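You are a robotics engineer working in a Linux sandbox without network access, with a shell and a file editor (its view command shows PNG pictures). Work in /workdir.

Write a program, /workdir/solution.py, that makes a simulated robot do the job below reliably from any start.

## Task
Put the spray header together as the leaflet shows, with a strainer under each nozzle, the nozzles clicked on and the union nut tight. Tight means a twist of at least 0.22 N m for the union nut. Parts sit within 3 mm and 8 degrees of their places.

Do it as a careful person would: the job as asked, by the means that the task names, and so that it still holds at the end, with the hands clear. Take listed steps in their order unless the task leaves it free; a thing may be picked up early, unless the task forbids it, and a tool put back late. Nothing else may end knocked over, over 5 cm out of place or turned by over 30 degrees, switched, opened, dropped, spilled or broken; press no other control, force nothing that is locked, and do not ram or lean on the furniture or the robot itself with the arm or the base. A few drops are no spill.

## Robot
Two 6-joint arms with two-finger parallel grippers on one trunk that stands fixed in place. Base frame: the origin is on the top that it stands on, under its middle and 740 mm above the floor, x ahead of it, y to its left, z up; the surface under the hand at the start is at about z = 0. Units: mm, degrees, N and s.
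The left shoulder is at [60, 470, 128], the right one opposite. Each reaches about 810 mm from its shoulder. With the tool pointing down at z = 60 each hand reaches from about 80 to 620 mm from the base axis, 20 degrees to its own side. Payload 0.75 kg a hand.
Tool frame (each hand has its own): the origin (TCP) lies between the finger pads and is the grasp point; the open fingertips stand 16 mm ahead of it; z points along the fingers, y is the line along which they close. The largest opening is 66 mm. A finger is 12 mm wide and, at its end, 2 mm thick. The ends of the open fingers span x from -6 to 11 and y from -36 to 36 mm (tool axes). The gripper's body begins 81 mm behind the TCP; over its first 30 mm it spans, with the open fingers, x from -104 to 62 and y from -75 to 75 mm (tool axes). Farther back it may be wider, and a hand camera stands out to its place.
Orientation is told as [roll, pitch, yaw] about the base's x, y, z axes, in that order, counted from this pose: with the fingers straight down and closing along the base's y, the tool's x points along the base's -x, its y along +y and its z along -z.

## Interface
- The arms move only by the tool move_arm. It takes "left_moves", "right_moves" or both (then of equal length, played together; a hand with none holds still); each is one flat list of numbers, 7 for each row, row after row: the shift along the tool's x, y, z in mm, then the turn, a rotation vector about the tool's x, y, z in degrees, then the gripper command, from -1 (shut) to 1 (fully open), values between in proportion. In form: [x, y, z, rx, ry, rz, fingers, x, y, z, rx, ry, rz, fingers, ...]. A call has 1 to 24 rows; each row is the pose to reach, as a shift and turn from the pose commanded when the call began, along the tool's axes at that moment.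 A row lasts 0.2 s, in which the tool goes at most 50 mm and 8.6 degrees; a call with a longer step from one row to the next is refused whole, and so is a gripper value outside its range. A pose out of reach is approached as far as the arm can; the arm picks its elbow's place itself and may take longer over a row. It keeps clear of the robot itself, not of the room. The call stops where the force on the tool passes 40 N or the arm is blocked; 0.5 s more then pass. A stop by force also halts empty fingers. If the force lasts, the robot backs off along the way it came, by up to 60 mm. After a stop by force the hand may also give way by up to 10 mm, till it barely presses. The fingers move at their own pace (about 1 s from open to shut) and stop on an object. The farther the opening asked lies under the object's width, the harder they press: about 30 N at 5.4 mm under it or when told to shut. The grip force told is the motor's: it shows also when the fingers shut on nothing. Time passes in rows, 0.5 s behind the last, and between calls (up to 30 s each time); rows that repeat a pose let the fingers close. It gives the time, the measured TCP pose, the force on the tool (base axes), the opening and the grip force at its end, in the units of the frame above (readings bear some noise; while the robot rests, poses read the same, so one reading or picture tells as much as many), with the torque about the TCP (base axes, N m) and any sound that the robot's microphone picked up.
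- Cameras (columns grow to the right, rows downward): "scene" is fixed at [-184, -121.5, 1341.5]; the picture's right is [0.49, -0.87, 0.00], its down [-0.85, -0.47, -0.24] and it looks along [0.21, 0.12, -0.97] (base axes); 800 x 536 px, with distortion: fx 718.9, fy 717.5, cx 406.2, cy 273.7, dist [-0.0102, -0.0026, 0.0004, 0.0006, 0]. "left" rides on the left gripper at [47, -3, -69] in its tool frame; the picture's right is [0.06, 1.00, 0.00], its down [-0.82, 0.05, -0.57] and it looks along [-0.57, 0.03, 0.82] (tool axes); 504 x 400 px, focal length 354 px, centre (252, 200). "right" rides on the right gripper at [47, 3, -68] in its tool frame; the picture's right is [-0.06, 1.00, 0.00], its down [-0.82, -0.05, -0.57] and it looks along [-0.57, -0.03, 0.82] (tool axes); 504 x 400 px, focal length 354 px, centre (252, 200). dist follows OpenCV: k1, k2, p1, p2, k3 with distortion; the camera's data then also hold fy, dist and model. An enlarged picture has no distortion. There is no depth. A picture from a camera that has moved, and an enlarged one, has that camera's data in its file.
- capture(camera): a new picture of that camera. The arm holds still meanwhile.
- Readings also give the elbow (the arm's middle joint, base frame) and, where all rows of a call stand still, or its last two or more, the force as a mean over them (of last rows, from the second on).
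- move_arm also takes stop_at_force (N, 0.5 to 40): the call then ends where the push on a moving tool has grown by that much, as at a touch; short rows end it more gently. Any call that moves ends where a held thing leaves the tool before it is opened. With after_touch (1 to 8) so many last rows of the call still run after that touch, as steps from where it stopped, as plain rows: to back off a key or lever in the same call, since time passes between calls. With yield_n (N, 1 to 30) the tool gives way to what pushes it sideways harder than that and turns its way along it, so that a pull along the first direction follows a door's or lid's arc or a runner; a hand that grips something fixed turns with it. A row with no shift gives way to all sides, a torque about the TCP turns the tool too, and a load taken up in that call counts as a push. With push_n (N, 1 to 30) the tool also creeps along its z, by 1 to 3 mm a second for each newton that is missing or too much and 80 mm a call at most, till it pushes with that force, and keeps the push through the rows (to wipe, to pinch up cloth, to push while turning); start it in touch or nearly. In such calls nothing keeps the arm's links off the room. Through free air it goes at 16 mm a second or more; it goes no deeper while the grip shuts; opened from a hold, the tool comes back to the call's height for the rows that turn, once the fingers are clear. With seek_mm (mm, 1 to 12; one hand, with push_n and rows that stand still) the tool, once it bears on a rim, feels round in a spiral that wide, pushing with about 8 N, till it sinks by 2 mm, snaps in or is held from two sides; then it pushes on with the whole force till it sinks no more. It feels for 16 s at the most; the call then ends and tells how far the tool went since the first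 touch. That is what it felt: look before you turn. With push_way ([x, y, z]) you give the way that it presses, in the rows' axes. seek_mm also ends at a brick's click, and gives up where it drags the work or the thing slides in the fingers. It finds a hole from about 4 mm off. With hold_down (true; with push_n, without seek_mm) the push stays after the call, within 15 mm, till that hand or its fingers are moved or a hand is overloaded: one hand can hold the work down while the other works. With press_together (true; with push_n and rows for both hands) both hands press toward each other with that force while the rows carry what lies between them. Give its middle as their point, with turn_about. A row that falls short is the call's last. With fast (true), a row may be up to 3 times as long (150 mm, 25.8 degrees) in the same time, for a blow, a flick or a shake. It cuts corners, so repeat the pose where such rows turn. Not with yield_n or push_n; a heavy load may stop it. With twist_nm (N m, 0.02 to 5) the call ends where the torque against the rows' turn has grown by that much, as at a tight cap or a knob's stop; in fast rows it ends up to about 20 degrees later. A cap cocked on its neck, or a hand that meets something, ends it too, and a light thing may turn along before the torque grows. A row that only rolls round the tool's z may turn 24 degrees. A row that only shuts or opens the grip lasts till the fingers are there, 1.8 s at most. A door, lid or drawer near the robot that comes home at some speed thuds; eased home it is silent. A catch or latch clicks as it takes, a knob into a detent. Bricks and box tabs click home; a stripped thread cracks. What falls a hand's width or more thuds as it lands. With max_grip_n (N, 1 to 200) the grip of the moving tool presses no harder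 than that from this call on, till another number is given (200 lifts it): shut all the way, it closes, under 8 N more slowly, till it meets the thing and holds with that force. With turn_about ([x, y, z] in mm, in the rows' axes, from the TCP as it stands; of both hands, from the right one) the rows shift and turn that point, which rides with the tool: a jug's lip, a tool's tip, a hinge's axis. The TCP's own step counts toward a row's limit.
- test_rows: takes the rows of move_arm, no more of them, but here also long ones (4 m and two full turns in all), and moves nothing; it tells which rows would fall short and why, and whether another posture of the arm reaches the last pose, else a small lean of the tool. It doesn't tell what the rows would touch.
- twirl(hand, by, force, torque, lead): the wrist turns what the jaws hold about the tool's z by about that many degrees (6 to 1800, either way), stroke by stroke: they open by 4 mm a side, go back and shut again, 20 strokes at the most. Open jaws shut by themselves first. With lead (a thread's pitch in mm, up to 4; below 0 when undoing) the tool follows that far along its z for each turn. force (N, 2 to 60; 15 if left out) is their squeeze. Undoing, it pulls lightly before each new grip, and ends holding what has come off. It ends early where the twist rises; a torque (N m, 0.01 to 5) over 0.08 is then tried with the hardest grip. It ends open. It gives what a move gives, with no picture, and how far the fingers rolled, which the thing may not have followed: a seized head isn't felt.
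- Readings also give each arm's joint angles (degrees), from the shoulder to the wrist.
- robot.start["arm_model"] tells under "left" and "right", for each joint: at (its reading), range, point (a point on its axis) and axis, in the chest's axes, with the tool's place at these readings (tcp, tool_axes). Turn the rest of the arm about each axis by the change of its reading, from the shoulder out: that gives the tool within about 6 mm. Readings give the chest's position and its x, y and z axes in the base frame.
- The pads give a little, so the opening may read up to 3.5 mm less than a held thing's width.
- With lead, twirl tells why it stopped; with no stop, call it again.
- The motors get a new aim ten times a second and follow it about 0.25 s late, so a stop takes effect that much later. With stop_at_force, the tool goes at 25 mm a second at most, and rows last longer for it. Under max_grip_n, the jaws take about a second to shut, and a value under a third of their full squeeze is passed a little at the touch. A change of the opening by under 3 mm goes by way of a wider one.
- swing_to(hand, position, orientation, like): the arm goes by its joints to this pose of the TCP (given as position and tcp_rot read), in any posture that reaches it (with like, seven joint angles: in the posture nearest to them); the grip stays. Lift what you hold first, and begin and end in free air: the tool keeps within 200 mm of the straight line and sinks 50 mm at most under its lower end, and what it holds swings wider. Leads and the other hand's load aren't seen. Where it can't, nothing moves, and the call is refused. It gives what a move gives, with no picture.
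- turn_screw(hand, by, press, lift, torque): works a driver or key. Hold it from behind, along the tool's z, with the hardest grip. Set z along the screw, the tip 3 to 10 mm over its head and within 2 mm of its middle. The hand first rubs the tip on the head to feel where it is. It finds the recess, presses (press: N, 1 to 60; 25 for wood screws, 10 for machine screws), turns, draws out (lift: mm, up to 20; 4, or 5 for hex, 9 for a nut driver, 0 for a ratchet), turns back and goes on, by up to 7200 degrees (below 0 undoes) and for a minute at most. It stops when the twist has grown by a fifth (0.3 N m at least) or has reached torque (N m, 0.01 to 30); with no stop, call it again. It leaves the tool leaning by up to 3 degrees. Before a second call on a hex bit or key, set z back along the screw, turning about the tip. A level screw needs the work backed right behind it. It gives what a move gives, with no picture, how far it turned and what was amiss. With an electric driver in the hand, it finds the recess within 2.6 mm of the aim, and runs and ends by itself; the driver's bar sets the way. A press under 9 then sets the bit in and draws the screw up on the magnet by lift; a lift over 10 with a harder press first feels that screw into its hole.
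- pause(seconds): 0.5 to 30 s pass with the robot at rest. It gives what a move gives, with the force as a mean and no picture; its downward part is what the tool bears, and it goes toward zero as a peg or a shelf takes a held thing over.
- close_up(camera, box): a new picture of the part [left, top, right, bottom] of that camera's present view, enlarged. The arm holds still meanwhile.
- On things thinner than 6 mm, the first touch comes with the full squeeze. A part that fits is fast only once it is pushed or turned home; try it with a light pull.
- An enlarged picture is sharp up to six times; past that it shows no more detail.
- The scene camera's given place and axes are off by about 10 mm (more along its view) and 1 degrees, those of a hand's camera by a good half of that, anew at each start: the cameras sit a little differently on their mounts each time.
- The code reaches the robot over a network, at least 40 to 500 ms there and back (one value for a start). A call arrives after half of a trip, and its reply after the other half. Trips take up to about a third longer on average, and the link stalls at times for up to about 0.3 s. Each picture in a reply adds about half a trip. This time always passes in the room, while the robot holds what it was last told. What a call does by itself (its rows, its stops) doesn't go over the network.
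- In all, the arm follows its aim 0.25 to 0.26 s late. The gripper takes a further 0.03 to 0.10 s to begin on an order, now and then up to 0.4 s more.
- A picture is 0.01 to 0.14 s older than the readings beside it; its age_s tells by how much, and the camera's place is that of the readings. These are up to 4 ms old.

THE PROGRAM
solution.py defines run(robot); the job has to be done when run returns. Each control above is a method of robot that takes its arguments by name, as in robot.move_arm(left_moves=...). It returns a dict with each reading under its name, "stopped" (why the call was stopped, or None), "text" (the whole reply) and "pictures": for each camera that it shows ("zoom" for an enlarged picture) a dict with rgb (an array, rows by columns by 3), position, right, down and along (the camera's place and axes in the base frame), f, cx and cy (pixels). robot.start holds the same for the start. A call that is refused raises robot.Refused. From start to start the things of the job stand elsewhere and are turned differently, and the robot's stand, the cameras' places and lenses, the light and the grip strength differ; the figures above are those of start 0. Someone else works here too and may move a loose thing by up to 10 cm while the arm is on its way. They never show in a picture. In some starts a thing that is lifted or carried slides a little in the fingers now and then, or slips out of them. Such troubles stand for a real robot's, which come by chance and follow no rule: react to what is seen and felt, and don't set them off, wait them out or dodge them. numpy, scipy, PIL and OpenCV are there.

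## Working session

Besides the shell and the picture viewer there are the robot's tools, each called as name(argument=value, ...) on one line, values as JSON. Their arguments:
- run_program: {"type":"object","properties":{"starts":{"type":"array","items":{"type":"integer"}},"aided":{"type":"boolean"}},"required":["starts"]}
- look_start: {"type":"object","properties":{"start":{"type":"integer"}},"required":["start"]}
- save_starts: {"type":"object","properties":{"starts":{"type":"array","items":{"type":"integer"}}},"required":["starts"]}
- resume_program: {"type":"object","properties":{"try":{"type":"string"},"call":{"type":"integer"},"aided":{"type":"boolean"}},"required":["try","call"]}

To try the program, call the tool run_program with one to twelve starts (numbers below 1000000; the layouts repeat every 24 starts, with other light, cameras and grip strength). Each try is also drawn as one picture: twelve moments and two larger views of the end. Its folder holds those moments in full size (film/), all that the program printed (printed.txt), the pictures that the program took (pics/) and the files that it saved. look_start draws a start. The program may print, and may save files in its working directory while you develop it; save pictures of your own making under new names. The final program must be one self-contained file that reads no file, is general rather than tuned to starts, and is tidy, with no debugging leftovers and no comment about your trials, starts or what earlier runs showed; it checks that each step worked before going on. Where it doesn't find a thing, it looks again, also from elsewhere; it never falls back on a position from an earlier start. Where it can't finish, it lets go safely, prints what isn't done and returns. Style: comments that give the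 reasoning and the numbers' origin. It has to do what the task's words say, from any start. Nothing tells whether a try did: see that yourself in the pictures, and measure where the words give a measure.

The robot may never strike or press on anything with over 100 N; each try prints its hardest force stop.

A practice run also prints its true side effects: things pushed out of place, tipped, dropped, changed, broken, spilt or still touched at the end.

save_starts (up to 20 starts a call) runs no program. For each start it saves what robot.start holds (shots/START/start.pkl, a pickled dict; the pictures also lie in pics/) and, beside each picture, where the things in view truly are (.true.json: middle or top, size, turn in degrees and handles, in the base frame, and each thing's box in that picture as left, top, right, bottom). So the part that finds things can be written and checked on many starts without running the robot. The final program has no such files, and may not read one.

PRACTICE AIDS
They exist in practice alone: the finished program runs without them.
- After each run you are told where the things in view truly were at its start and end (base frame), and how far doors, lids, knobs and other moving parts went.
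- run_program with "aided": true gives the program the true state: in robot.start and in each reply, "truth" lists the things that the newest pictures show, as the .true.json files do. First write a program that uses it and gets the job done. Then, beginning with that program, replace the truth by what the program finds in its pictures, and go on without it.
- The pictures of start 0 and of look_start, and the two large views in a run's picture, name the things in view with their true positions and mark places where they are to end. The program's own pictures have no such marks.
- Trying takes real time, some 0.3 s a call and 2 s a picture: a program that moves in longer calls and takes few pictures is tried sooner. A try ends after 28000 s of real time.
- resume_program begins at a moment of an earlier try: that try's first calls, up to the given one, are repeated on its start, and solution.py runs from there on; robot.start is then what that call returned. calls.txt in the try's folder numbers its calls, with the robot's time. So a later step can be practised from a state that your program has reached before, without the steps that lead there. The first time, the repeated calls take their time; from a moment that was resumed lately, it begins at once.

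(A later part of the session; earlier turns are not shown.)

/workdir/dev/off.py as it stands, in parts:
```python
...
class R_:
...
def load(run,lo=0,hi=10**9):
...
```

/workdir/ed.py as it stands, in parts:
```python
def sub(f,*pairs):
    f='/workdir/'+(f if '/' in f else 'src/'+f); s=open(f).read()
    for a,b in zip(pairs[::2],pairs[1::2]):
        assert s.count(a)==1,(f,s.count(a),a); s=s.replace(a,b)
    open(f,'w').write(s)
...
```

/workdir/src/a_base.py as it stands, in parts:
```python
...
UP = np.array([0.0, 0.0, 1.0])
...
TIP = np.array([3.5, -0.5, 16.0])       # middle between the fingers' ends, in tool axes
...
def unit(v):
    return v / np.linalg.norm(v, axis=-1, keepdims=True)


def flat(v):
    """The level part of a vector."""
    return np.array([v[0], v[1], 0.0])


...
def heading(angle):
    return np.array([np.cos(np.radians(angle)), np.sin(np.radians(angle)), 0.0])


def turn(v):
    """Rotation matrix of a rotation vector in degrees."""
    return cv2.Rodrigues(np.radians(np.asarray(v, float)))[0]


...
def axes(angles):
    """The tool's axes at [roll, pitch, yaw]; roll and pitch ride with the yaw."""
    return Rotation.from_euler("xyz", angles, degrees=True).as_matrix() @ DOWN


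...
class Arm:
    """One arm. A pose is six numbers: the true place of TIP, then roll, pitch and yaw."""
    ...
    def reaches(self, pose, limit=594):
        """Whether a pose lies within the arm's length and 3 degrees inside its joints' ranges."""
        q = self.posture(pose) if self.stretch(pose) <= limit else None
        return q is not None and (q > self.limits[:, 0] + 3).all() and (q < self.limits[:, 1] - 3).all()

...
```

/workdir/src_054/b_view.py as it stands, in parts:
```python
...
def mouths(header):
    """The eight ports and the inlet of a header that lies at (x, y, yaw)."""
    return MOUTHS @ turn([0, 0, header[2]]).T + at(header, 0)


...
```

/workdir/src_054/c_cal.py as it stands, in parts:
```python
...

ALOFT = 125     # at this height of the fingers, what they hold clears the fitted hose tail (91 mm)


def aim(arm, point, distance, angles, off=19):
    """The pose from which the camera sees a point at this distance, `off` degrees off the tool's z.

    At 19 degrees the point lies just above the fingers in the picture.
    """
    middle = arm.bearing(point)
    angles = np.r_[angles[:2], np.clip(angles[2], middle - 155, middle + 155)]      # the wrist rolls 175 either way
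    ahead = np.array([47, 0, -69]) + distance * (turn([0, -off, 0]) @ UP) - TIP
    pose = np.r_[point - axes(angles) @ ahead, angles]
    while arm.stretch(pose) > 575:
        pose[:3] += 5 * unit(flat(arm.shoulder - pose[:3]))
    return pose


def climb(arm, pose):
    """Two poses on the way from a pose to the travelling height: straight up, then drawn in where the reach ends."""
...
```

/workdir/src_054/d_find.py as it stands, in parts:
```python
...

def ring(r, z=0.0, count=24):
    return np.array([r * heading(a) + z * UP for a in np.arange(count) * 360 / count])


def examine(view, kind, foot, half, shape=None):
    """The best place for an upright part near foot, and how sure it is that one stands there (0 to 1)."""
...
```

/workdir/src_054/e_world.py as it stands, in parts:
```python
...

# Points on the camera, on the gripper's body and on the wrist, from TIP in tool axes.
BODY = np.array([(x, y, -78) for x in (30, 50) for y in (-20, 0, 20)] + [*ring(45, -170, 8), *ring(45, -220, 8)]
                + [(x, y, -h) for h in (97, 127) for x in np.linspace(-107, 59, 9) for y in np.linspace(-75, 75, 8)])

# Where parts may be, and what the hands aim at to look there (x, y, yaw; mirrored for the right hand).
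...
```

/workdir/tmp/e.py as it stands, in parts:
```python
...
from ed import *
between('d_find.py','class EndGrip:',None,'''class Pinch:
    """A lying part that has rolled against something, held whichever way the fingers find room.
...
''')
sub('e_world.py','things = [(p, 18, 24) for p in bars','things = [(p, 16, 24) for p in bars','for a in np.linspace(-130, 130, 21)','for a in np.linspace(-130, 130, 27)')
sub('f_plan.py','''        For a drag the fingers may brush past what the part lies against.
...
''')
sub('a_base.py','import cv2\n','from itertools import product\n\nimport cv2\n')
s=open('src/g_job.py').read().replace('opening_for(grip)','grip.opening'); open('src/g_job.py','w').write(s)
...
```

View /workdir/tmp/m.png

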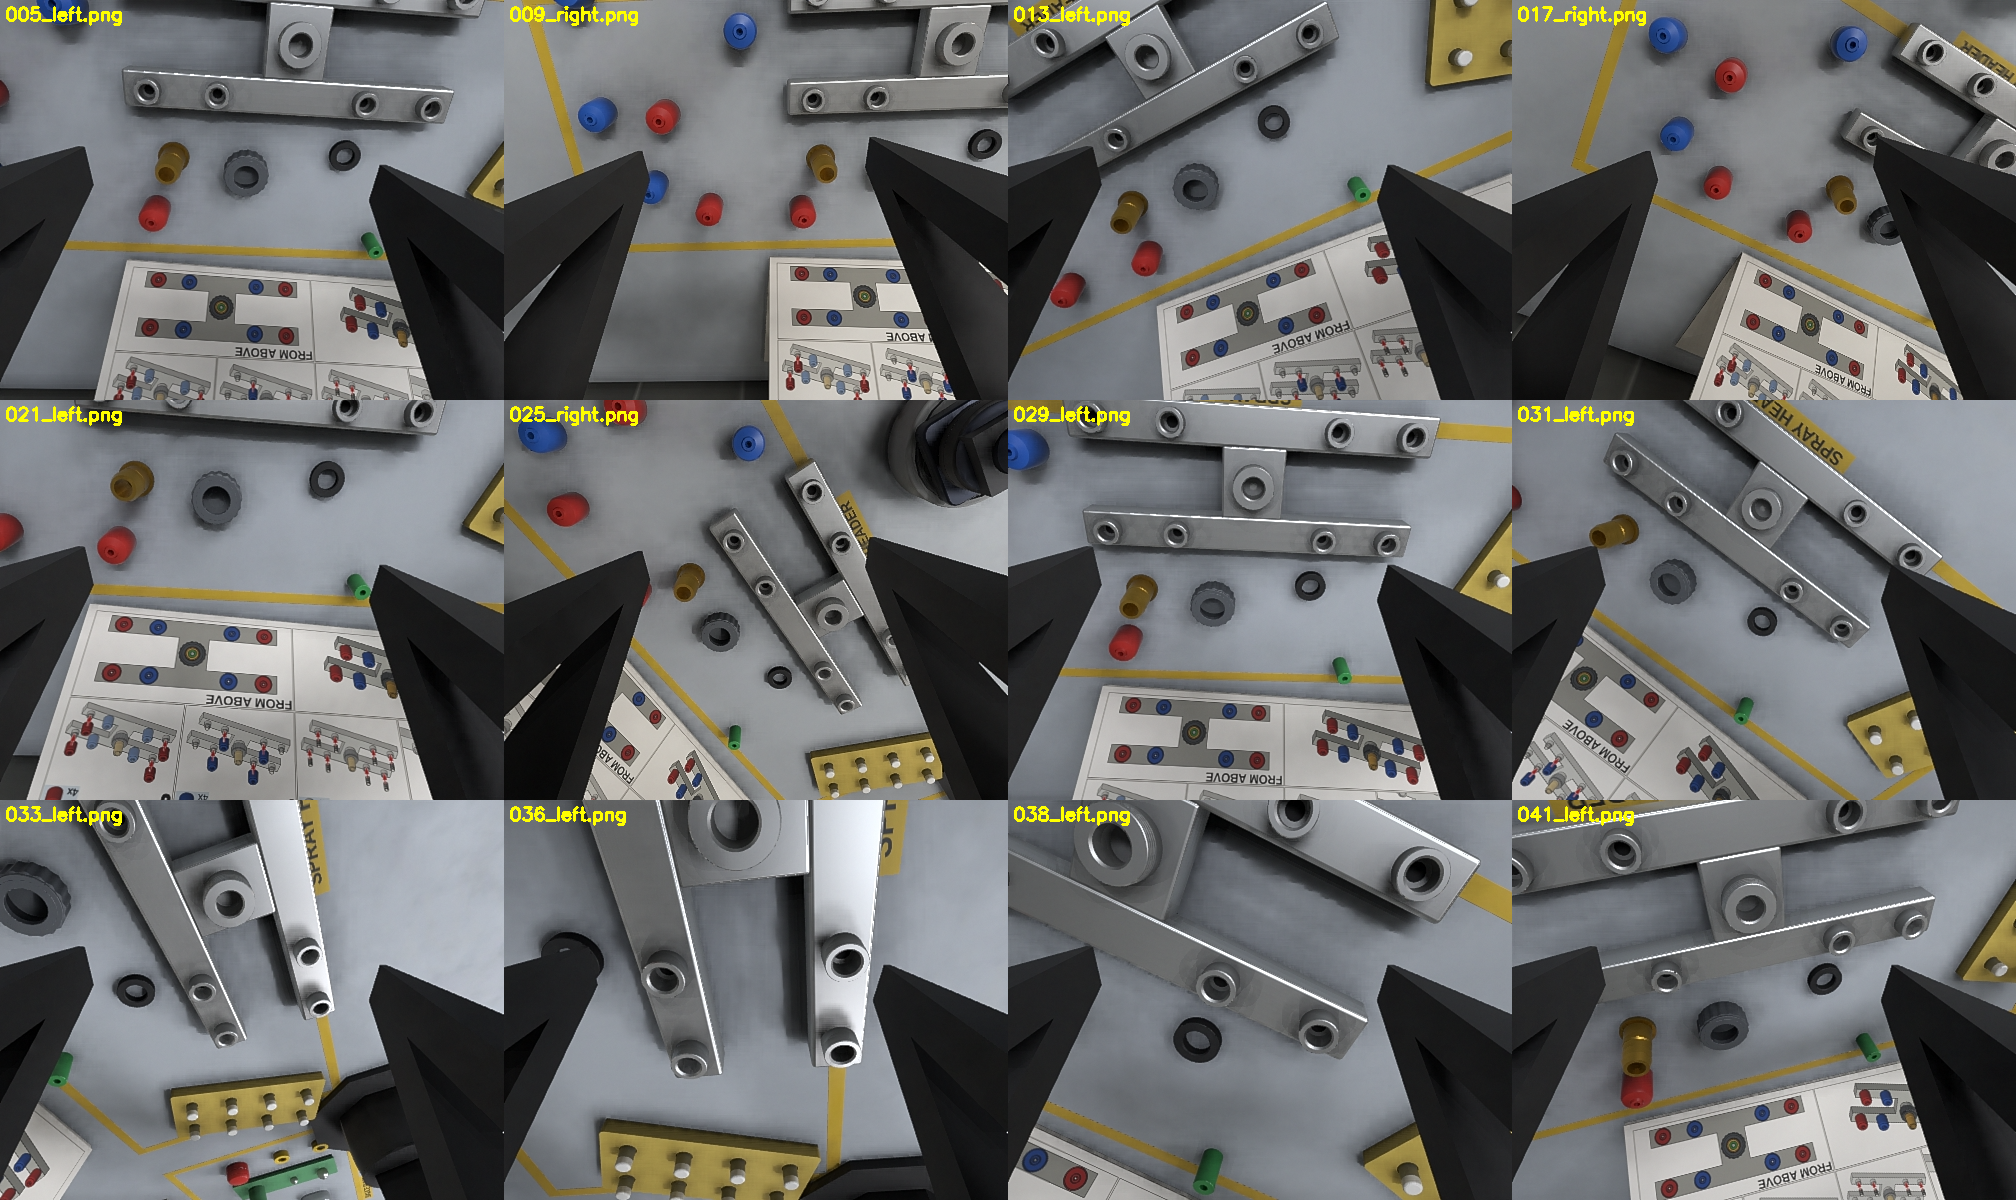

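```bash
cd /workdir; cat dev/sim.py; python3 - <<'E'
import cv2,numpy as np,glob
fs=[f for f in sorted(glob.glob('/workdir/runs/054_start885790/pics/*.png')) if 'zoom' not in f and '000_' not in f][12:28]
ims=[]
for f in fs:
    im=cv2.imread(f); cv2.putText(im,f.split('/')[-1],(5,25),0,0.9,(0,255,255),2); ims.append(cv2.resize(im,None,fx=.6,fy=.6,interpolation=cv2.INTER_AREA))
cv2.imwrite('/workdir/tmp/m.png',np.vstack([np.hstack(ims[i:i+4]) for i in range(0,16,4)]))
E
grep -h gauge runs/03[78]*/notes.txt runs/04*/notes.txt | cut -c1-150 | head -50
```

```text
# kinematic dry run of the planner on the saved layouts
exec(open('/workdir/dev/off.py').read())
import json,time
def note(*a): pass
def true(*a,**k): return ''
class FV:
    pass
W={}
def drive(self,track,opening=None,**o):
    if opening is not None: self.opening=opening
    b=W['b']
    for q in track[::2]+track[-1:]:
        self.q=q; p=self.pose()
        if p[2]>70 or len(track)>6:
            r=b.room(p,hand_points(min(self.opening or 25,66)),b.posts(W.get('but')))
            if r<W['room'][0]: W['room']=(round(r,1),self.hand,p.round())
    W['rows']+=len(track); W['calls']+=1+len(track)//22
    self.width=W['w'] if self.opening==0 else self.opening
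Arm.drive=drive; Arm.look=lambda s,box=None: FV()
def press(s,home,*a): s.move(home); s.snapped=s.grip is None; return 0
def clears(s,poses):
    W["tests"]+=1; return all(span(p,s.shoulder)-s.berth>max(108+.7*min(abs(p[5]-s.bearing(p)+5),90),128-(1.5 if p[4]>0 else 2.7)*p[4]) for p in poses[2:])
Arm.clears=clears
def survey(s):
    b=[p for p in s.parts if p.kind is STRAINER]; W["log"].append("DRAW")
    for p in b: p.foot=p.foot+20*heading(s.arms[0].bearing(b[0].foot))
Bench.survey=survey
Arm.press=press; Grip.measure=lambda *a: None
def examine(v,k,foot,half): return foot,1
def refind(v,p,half): return p,1
def clutter(*a): return 0
Bench.sight=lambda s,v,k,half,level=None:(mouths(s.header)[k],1)
Job.tighten=lambda s: s.fast.add(8)
op=Job.pick
def pick(s,arm,grip,pose,part):
    W['w']=part.kind.width-1; W['log'].append(part.kind.name[0]+arm.hand[0].upper()+(str(grip.slant) if grip.slant else '')); W['but']=part.foot; op(s,arm,grip,pose,part)
Job.pick=pick
pu=Job.put
def put(s,arm,k=None): pu(s,arm,k); W['log'].append('>(%d,%d)'%tuple(s.parts[-1].foot[:2]))
Job.put=put
N={'flow restrictor':RESTRICTOR,'sealing washer':WASHER,'hose tail':TAIL,'union nut':NUT,'jet strainer':STRAINER,'blue nozzle':BLUE,'red nozzle':RED}
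def layout(n):
    r=R_(); r.start=pickle.load(open(f'/workdir/shots/{n}/start.pkl','rb')); arms=[Arm(r,h) for h in('left','right')]
    T={(t['name'],tuple(t['centre'])):t for f in glob.glob(f'/workdir/shots/{n}/pics/*.true.json') for t in json.load(open(f))['things']}.values()
    h=[t for t in T if t['name']=='spray header'][0]
    b=Job(arms,np.array([*h['centre'][:2],h['yaw']])); b.relayed=False
    b.parts=[Part(N[t['name']],at(t['centre'],t['foot_top_z'][0])) for t in T if t['name'] in N]
    b.back=max([360]+[p.foot[0]+p.kind.shape.radius+15 for p in b.parts]); return b
if __name__=='__main__':
  for n in map(int,sys.argv[1:]):
    try: b=layout(n)
    except IndexError: print(n,'no header'); continue
    W.update(b=b,room=(99,),rows=0,calls=0,tests=0,log=[],w=0); t0=time.time(); c=len(b.parts)
    try:
        for a in b.arms: withdraw(a)
        while True:
            step=b.next_step()
            if not step: break
            try: step()
            except Trouble as e:
                if 'was found' not in str(e) or 'no way' in str(e): raise
                kind=[k for k in KINDS if k.name in str(e)][0]; k=sorted(b.missing(kind),key=lambda k:-mouths(b.header)[k][1])[0]; b.level[k]+=1; b.fast.add(k) if kind.shape is NOZZLE else 0
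    except Trouble as e: W['log'].append('!!'+str(e))
    print(n,c,' '.join(W['log']),W['room'],W['rows'],W['calls'],W['tests'],round(time.time()-t0),flush=True)
[50 101] gauge [194.59  75.14  87.92] [0.14 0.39 0.65] [7, 6, 5, 4, 4, 5, 5, 7, 3, 4, 1, 7, 7, 3, 5, 4, 4, 3, 9, 3, 3, 2]
[50 117] gauge [233.71 110.43  95.18] [0.13 0.38 0.9 ] [9, 8, 6, 4, 4, 5, 4, 7, 4, 4, 1, 5, 6, 2, 3, 5, 3, 3, 8, 3, 3, 3]
[50 107] gauge [198.51  63.48 -67.37] [0.2  0.51 0.75] [8, 8, 5, 3, 3, 6, 4, 7, 3, 7, 4, 5, 5, 3, 2, 4, 4, 2, 8, 3, 3, 2]
[50 120] gauge [168.91  81.7   89.23] [0.16 0.39 0.65] [8, 6, 5, 4, 3, 5, 3, 6, 3, 4, 2, 5, 6, 1, 4, 3, 4, 2, 9, 3, 5, 1]
[50 103] gauge [180.49  73.61  85.77] [0.16 0.4  0.72] [8, 6, 5, 4, 3, 4, 3, 7, 3, 4, 2, 6, 7, 3, 5, 5, 4, 4, 9, 4, 5, 3]
[50 107] gauge [221.23 115.8   85.97] [0.17 0.44 0.68] [7, 6, 4, 3, 5, 7, 6, 7, 3, 4, 1, 4, 7, 1, 4, 3, 4, 3, 7, 3, 4, 2]
[50 100] gauge [220.55  48.81 -93.92] [0.2  0.47 0.76] [7, 6, 5, 4, 5, 7, 4, 7, 3, 5, 2, 6, 6, 3, 4, 3, 4, 4, 9, 3, 5, 1]
[50 102] gauge [174.49  86.61 106.76] [0.14 0.41 0.68] [7, 8, 6, 3, 2, 7, 3, 7, 3, 6, 5, 4, 6, 2, 3, 3, 4, 4, 9, 2, 4, 2]
[50 99] gauge [219.16  68.95  98.16] [0.19 0.45 0.68] [7, 8, 6, 4, 4, 6, 4, 7, 4, 5, 1, 5, 7, 1, 4, 2, 4, 3, 9, 3, 5, 1]
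[50 103] gauge [177.19  27.15  92.99] [0.17 0.42 0.78] [8, 7, 5, 5, 4, 7, 5, 7, 4, 5, 2, 8, 6, 4, 4, 5, 6, 5, 9, 3, 5, 2]
[50 106] gauge [235.49 104.11  87.98] [0.14 0.43 0.87] [8, 7, 4, 4, 5, 8, 5, 8, 4, 5, 1, 5, 6, 2, 3, 4, 4, 3, 9, 4, 4, 1]
[50 105] gauge [197.16  59.01  92.46] [0.17 0.46 0.86] [7, 6, 5, 3, 4, 6, 6, 7, 3, 4, 1, 6, 7, 2, 3, 4, 4, 3, 9, 3, 5, 2]
[50 112] gauge [169.57  97.62 -81.37] [0.16 0.42 0.66] [7, 6, 6, 3, 2, 6, 4, 7, 4, 4, 1, 4, 6, 2, 4, 5, 4, 3, 9, 3, 3, 1]
[56 130] gauge [ 206.33  100.2  -109.79] [0.18 0.44 0.71] [7, 5, 4, 2, 4, 5, 2, 7, 3, 4, 2, 4, 7, 1, 3, 3, 3, 4, 9, 3, 4, 4]
[50 116] gauge [ 206.05   58.57 -108.63] [0.13 0.32 0.57] [6, 6, 5, 2, 3, 5, 2, 7, 2, 3, 2, 5, 7, 3, 3, 2, 3, 3, 9, 4, 5, 4]
[50 101] gauge [199.24 108.84  94.54] [0.16 0.41 0.72] [7, 6, 6, 3, 4, 6, 4, 7, 3, 4, 1, 4, 7, 2, 3, 3, 4, 3, 8, 3, 3, 1]
[60 133] gauge [ 193.18 -117.9   111.55] [0.15 0.36 2.2 ] [5, 7, 1, 3, 2, 3, 3, 9, 3, 4, 4, 7, 5, 5, 2, 4, 5, 2, 7, 3, 3, 2]
[50 102] gauge [172.76  55.44  87.34] [0.16 0.35 0.65] [8, 6, 5, 4, 4, 6, 5, 7, 3, 4, 2, 6, 6, 3, 4, 3, 4, 5, 9, 3, 5, 1]
[50 103] gauge [213.03  22.6  -99.52] [0.15 0.45 1.05] [7, 6, 5, 3, 4, 6, 2, 8, 3, 3, 2, 8, 7, 4, 4, 3, 5, 4, 9, 4, 5, 2]
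[54 120] gauge [224.81 -90.02 -83.09] [0.18 0.54 0.86] [5, 7, 2, 4, 4, 4, 3, 9, 4, 3, 1, 7, 7, 4, 3, 5, 7, 5, 8, 2, 5, 1]
[50 101] gauge [170.61  20.81 -73.44] [0.18 0.44 0.66] [8, 7, 5, 3, 3, 6, 4, 7, 4, 7, 4, 5, 7, 4, 3, 3, 6, 2, 9, 2, 3, 2]
[50 105] gauge [223.57 101.43  90.83] [0.16 0.47 0.69] [7, 6, 4, 5, 5, 7, 5, 7, 3, 5, 1, 5, 6, 2, 3, 3, 4, 2, 8, 3, 3, 1]
[54 134] gauge [166.51 -92.29 -89.76] [ 0.12  0.4  12.97] [4, 3, 2, 4, 3, 4, 0, 4, 2, 3, 1, 4, 5, 1, 0, 1, 4, 4, 4, 0, 1, 0]
[120 325] gauge [165.73  88.87  90.3 ] [0.13 0.32 0.72] [7, 6, 6, 4, 4, 5, 4, 7, 3, 4, 1, 6, 6, 3, 3, 4, 4, 4, 9, 4, 4, 1]
[50 99] gauge [172.17  98.94 -92.17] [0.16 0.5  1.  ] [8, 7, 4, 5, 5, 8, 6, 7, 4, 5, 2, 6, 7, 2, 3, 6, 4, 4, 9, 3, 4, 3]
[50 91] gauge [ 204.97   58.47 -108.64] [0.15 0.46 0.78] [8, 5, 5, 2, 4, 5, 3, 7, 3, 3, 2, 6, 7, 3, 4, 3, 3, 3, 9, 4, 5, 5]
[50 100] gauge [170.81  96.94  98.43] [0.19 0.44 0.67] [7, 8, 5, 2, 4, 6, 4, 7, 4, 5, 1, 4, 6, 2, 3, 4, 4, 3, 9, 2, 4, 1]
[50 106] gauge [195.6   75.15  87.87] [0.13 0.37 0.63] [7, 6, 5, 4, 4, 6, 5, 7, 2, 4, 1, 5, 6, 3, 4, 4, 4, 3, 9, 3, 4, 2]
[50 95] gauge [211.5   21.73 -99.2 ] [0.15 0.39 0.72] [7, 6, 5, 3, 4, 5, 4, 8, 3, 3, 1, 8, 7, 4, 3, 3, 5, 4, 9, 4, 5, 1]
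[54 108] gauge [ 194.96 -119.23  -68.41] [0.14 0.45 1.86] [5, 7, 1, 3, 1, 3, 4, 9, 3, 4, 4, 7, 5, 4, 2, 4, 4, 2, 7, 3, 4, 2]
[50 100] gauge [235.47 104.6   88.01] [0.12 0.37 0.69] [7, 6, 5, 3, 4, 6, 5, 7, 3, 4, 1, 5, 7, 2, 3, 4, 4, 3, 8, 4, 3, 1]
[54 107] gauge [223.88 -91.7   96.75] [0.2  0.49 1.24] [5, 7, 2, 3, 4, 4, 3, 9, 4, 4, 3, 8, 6, 4, 3, 4, 7, 4, 7, 3, 3, 1]
[50 104] gauge [198.79  59.96 -87.26] [0.2  0.61 1.27] [7, 6, 5, 4, 4, 6, 4, 6, 3, 4, 1, 6, 6, 3, 4, 3, 4, 3, 9, 2, 4, 1]
[50 98] gauge [223.53 113.45  85.91] [0.18 0.42 0.78] [7, 7, 5, 4, 5, 8, 5, 7, 4, 5, 1, 4, 7, 1, 4, 4, 3, 4, 8, 3, 4, 1]
[50 98] gauge [168.48  80.34  89.06] [0.15 0.44 0.74] [7, 6, 5, 4, 3, 5, 5, 7, 3, 4, 1, 5, 6, 3, 4, 5, 4, 3, 9, 4, 4, 1]
[50 99] gauge [ 207.05  100.83 -109.92] [0.16 0.47 0.8 ] [8, 5, 4, 3, 4, 6, 3, 6, 3, 4, 3, 4, 7, 1, 3, 3, 3, 4, 9, 3, 4, 4]
[66 161] gauge [243.2   62.9  117.51] [0.21 1.86 3.97] [7, 6, 5, 1, 2, 0, 1, 2, 2, 2, 1, 2, 4, 0, 0, 2, 2, 0, 1, 0, 0, 0]
[116 282] gauge [194.7   86.38 106.71] [0.14 0.43 0.85] [7, 6, 5, 2, 1, 6, 4, 7, 4, 4, 4, 5, 5, 2, 2, 4, 4, 4, 9, 2, 4, 2]
[50 96] gauge [179.59  72.81  85.61] [0.13 0.38 0.68] [7, 6, 4, 4, 6, 7, 4, 6, 3, 4, 2, 6, 7, 3, 4, 4, 4, 3, 9, 4, 5, 1]
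[50 99] gauge [173.19  84.16 -73.09] [0.19 0.54 1.02] [7, 7, 6, 2, 1, 6, 4, 7, 3, 4, 3, 6, 6, 2, 3, 4, 4, 3, 9, 2, 4, 2]
[50 114] gauge [219.53  69.89  98.39] [0.14 0.37 0.57] [8, 6, 5, 3, 3, 7, 4, 7, 4, 4, 2, 6, 6, 2, 3, 5, 4, 3, 9, 2, 4, 1]
[50 118] gauge [197.48  63.08 112.82] [0.19 0.49 1.07] [8, 6, 5, 3, 3, 6, 4, 7, 4, 7, 4, 5, 6, 3, 2, 4, 4, 2, 9, 3, 4, 2]
[50 100] gauge [220.97  50.56 -93.71] [0.12 0.36 0.6 ] [7, 6, 5, 4, 4, 5, 5, 7, 3, 4, 1, 6, 7, 3, 5, 4, 4, 4, 9, 4, 4, 1]
[50 112] gauge [175.94  27.09  92.96] [0.15 0.42 0.8 ] [8, 6, 5, 4, 5, 6, 5, 7, 3, 4, 2, 7, 6, 4, 4, 5, 6, 5, 9, 3, 4, 1]
[50 102] gauge [233.65 111.17  95.34] [0.14 0.36 0.55] [7, 6, 6, 4, 4, 5, 4, 7, 3, 4, 1, 5, 7, 2, 3, 3, 4, 3, 8, 3, 3, 2]
[50 105] gauge [172.93  98.46  87.99] [0.18 0.49 0.96] [7, 6, 6, 4, 4, 5, 4, 7, 3, 4, 1, 6, 7, 2, 3, 4, 4, 4, 9, 3, 4, 3]
[50 107] gauge [172.76  54.82  87.37] [0.12 0.34 0.62] [8, 6, 5, 4, 3, 5, 4, 7, 3, 4, 1, 6, 6, 3, 4, 3, 4, 4, 9, 3, 5, 1]
[50 108] gauge [223.81 101.8  -89.05] [0.14 0.36 0.83] [7, 7, 5, 4, 4, 7, 6, 7, 4, 5, 2, 5, 7, 2, 4, 4, 4, 3, 8, 3, 3, 1]
[50 112] gauge [165.72  87.82  90.31] [0.16 0.43 0.67] [7, 7, 5, 5, 5, 7, 6, 7, 4, 5, 1, 6, 6, 2, 4, 3, 4, 3, 9, 3, 3, 1]
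[50 105] gauge [201.32 106.75  94.33] [0.2  0.59 0.94] [7, 7, 6, 4, 4, 6, 5, 7, 3, 5, 1, 4, 6, 2, 3, 3, 4, 2, 9, 3, 3, 1]
```

View /workdir/tmp/m.png

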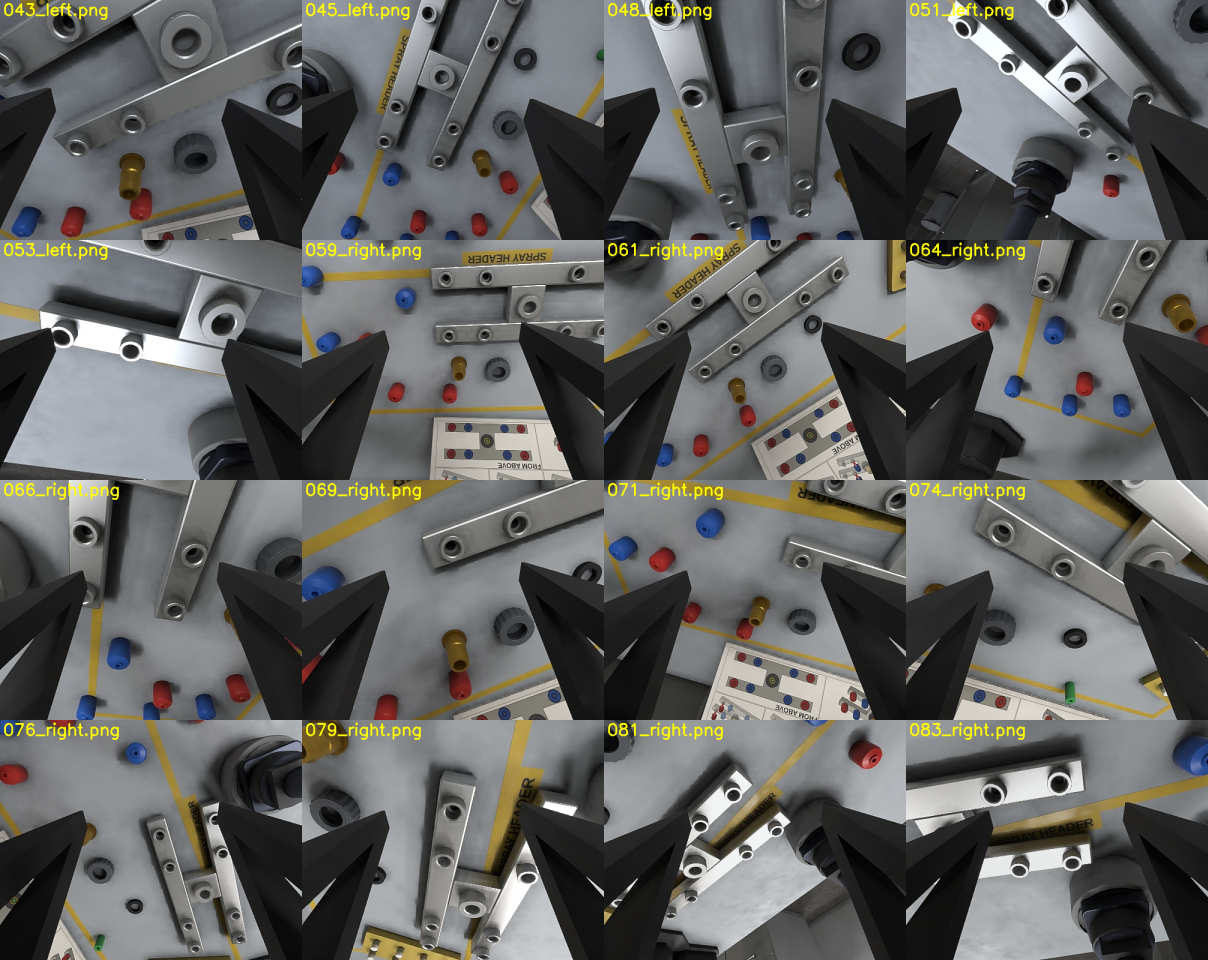

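```bash
cd /workdir; python3 - <<'E'
from ed import sub,between
BODY='''# Points on the camera, on the gripper's body and on the wrist, from TIP in tool axes.
BODY = np.array([(x, y, -78) for x in (30, 50) for y in (-20, 0, 20)] + [*ring(45, -170, 8), *ring(45, -220, 8)]
                + [(x, y, -h) for h in (97, 127) for x in np.linspace(-107, 59, 9) for y in np.linspace(-75, 75, 8)])
'''
sub('e_world.py',BODY+'\n','')
sub('c_cal.py','''what they hold clears the fitted hose tail (91 mm)
''','''what they hold clears the fitted hose tail (91 mm)

'''+BODY,
'''    At 19 degrees the point lies just above the fingers in the picture.
''','''    At 19 degrees the point lies just above the fingers in the picture. The pose is shifted as far as it takes
    to be within reach, and 30 mm clear of the trunk's pole.
''','''        pose[:3] += 5 * unit(flat(arm.shoulder - pose[:3]))
    return pose
''','''        pose[:3] += 5 * unit(flat(arm.shoulder - pose[:3]))
    while np.hypot(*(pose[:3] + BODY @ axes(angles).T).T[:2]).min() < 48:
        pose[0] += 5
    return pose
''')
E
cat > tmp/cov.py <<'E'
exec(open('/workdir/dev/off.py').read())
r=R_(); r.start=pickle.load(open('/workdir/shots/0/start.pkl','rb')); arms=[Arm(r,h) for h in('left','right')]
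rng=np.random.default_rng(0)
H=np.array([(x,y,-90+a) for x in range(105,300,15) for y in range(-220,221,20) for a in (-28,-14,0,14,28)],float)
M=np.array([mouths(h) for h in H])
def vis(arm,pose,P,err=np.zeros(3)):
    R=axes(pose[3:])@turn(err); eye=pose[:3]+R@(arm.mount[0]-TIP); rays=P-eye; v=rays@R@arm.mount[1]; u=354*v[...,0]/v[...,2]; w=354*v[...,1]/v[...,2]
    return (abs(u)<238)&(abs(w)<186)&((abs(u)<130)|(w<-55))&(np.hypot(rays[...,0],rays[...,1])<-0.8*rays[...,2])
def cover(x,y,pitch,yaw,d=355):
    arm=arms[int(y<0)]; pose=aim(arm,np.array([x,y,0]),d,[0,pitch,yaw*arm.side])
    return arm.reaches(pose),pose,np.array([vis(arm,pose,M[:,:8],e).sum(1)>=6 for e in E])
E=[np.zeros(3),[5,0,0],[-5,0,0],[0,5,0],[0,-5,0]]
if __name__=='__main__':
  for name,V in dict(old=[(x,y,8,yaw*(1 if y>=0 else -1)) for x,y,yaw in ((210, 40, 0), (210, -80, 0), (230, 130, -30), (230, -130, 30), (290, 40, 0), (170, -40, 60),(170, 40, -60), (290, -60, 0), (220, 200, -70), (220, -200, 70))],
    new=[(195+dx,55+dy,p,yaw) for dx,p,yaw in((-40,14,0),(-95,14,0),(0,14,-70)) for dy in (0,-110,110,-220,220)],
    new2=[(195+dx,55+dy,p,yaw) for dx,p,yaw in((-40,8,0),(-20,8,-70)) for dy in (0,-110,110,-220,220)]).items():
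    c=np.zeros((5,len(H)),int); print(name)
    for v in V:
        ok,pose,k=cover(*v); c+=k; print(' ',v,ok,pose.round(),k.mean().round(2),(c>0).mean().round(3),(c>1).mean().round(3))
    print(H[(c==0).any(0)][::7][:20].tolist())
E
export OMP_NUM_THREADS=1 OPENBLAS_NUM_THREADS=1; python3 tmp/cov.py
```

```text
Traceback (most recent call last):
  File "/workdir/tmp/cov.py", line 1, in <module>
    exec(open('/workdir/dev/off.py').read())
    ~~~~^^^^^^^^^^^^^^^^^^^^^^^^^^^^^^^^^^^^
  File "<string>", line 4, in <module>
  File "<string>", line 720, in <module>
NameError: name 'ring' is not defined. Did you mean: 'print'?
```

```bash
cd /workdir; python3 - <<'E'
from ed import sub,between
R='''def ring(r, z=0.0, count=24):
    return np.array([r * heading(a) + z * UP for a in np.arange(count) * 360 / count])


'''
sub('d_find.py',R,'')
sub('a_base.py','def turn(v):',R+'def turn(v):')
E
export OMP_NUM_THREADS=1 OPENBLAS_NUM_THREADS=1; python3 tmp/cov.py
```

```text
old
  (210, 40, 8, 0) True [174.  40. 258.   0.   8.   0.] 0.24 0.237 0.0
  (210, -80, 8, 0) True [174. -80. 258.   0.   8.   0.] 0.24 0.414 0.061
  (230, 130, 8, -30) True [198. 148. 258.   0.   8. -30.] 0.16 0.493 0.142
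  (230, -130, 8, -30) True [ 199. -149.  258.    0.    8.   30.] 0.16 0.534 0.251
  (290, 40, 8, 0) True [241.  67. 258.   0.   8.   0.] 0.11 0.534 0.297
  (170, -40, 8, -60) True [152. -72. 258.   0.   8.  60.] 0.2 0.571 0.358
  (170, 40, 8, -60) True [151.  71. 258.   0.   8. -60.] 0.21 0.59 0.387
  (290, -60, 8, 0) True [249. -70. 258.   0.   8.   0.] 0.09 0.59 0.391
  (220, 200, 8, -70) True [207. 234. 258.   0.   8. -70.] 0.15 0.626 0.454
  (220, -200, 8, -70) True [ 208. -234.  258.    0.    8.   70.] 0.14 0.651 0.508
[[105.0, -220.0, -118.0], [105.0, -200.0, -90.0], [105.0, -180.0, -62.0], [105.0, -140.0, -104.0], [105.0, -120.0, -76.0], [105.0, -80.0, -118.0], [105.0, -60.0, -90.0], [105.0, -40.0, -62.0], [105.0, 0.0, -104.0], [105.0, 20.0, -76.0], [105.0, 60.0, -118.0], [105.0, 80.0, -90.0], [105.0, 100.0, -62.0], [105.0, 140.0, -104.0], [105.0, 160.0, -76.0], [105.0, 200.0, -118.0], [105.0, 220.0, -90.0], [120.0, -220.0, -62.0], [120.0, -180.0, -104.0], [120.0, -160.0, -76.0]]
new
  (155, 55, 14, 0) True [146.  54. 261.   0.  14.   0.] 0.32 0.315 0.0
  (155, -55, 14, 0) True [146. -56. 261.   0.  14.   0.] 0.32 0.546 0.085
  (155, 165, 14, 0) True [146. 164. 261.   0.  14.   0.] 0.27 0.717 0.181
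  (155, -165, 14, 0) True [ 146. -166.  261.    0.   14.    0.] 0.27 0.887 0.275
  (155, 275, 14, 0) True [146. 274. 261.   0.  14.   0.] 0.06 0.894 0.331
  (100, 55, 14, 0) True [ 91.  54. 261.   0.  14.   0.] 0.27 0.933 0.45
  (100, -55, 14, 0) True [ 91. -56. 261.   0.  14.   0.] 0.27 0.953 0.56
  (100, 165, 14, 0) True [ 91. 164. 261.   0.  14.   0.] 0.24 0.968 0.644
  (100, -165, 14, 0) True [  91. -166.  261.    0.   14.    0.] 0.23 0.986 0.768
  (100, 275, 14, 0) True [ 91. 274. 261.   0.  14.   0.] 0.05 0.987 0.778
  (195, 55, 14, -70) True [184.  87. 261.   0.  14. -70.] 0.25 0.992 0.834
  (195, -55, 14, -70) True [185. -88. 261.   0.  14.  70.] 0.25 0.993 0.859
  (195, 165, 14, -70) True [191. 174. 261.   0.  14. -70.] 0.24 0.993 0.888
  (195, -165, 14, -70) True [ 192. -174.  261.    0.   14.   70.] 0.24 0.995 0.922
  (195, 275, 14, -70) True [191. 284. 261.   0.  14. -70.] 0.15 0.995 0.936
[[105.0, -220.0, -76.0], [105.0, 20.0, -62.0], [195.0, -220.0, -62.0], [240.0, -220.0, -62.0], [270.0, -220.0, -62.0]]
new2
  (155, 55, 8, 0) True [119.  54. 258.   0.   8.   0.] 0.28 0.28 0.0
  (155, -55, 8, 0) True [119. -56. 258.   0.   8.   0.] 0.28 0.478 0.079
  (155, 165, 8, 0) True [119. 164. 258.   0.   8.   0.] 0.24 0.632 0.166
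  (155, -165, 8, 0) True [ 119. -166.  258.    0.    8.    0.] 0.24 0.783 0.249
  (155, 275, 8, 0) True [119. 274. 258.   0.   8.   0.] 0.06 0.789 0.299
  (175, 55, 8, -70) True [162.  89. 258.   0.   8. -70.] 0.19 0.812 0.391
  (175, -55, 8, -70) True [163. -89. 258.   0.   8.  70.] 0.19 0.832 0.437
  (175, 165, 8, -70) True [162. 199. 258.   0.   8. -70.] 0.19 0.85 0.521
  (175, -165, 8, -70) True [ 163. -199.  258.    0.    8.   70.] 0.19 0.871 0.616
  (175, 275, 8, -70) True [162. 309. 258.   0.   8. -70.] 0.08 0.875 0.64
[[105.0, -220.0, -118.0], [105.0, -200.0, -90.0], [105.0, -180.0, -62.0], [105.0, -140.0, -104.0], [105.0, -120.0, -62.0], [105.0, -80.0, -104.0], [105.0, -60.0, -76.0], [105.0, -20.0, -118.0], [105.0, 0.0, -90.0], [105.0, 20.0, -62.0], [105.0, 60.0, -104.0], [105.0, 80.0, -76.0], [105.0, 120.0, -118.0], [105.0, 140.0, -90.0], [105.0, 160.0, -62.0], [105.0, 200.0, -104.0], [105.0, 220.0, -76.0], [120.0, -200.0, -104.0], [120.0, -180.0, -62.0], [120.0, -140.0, -76.0]]
```

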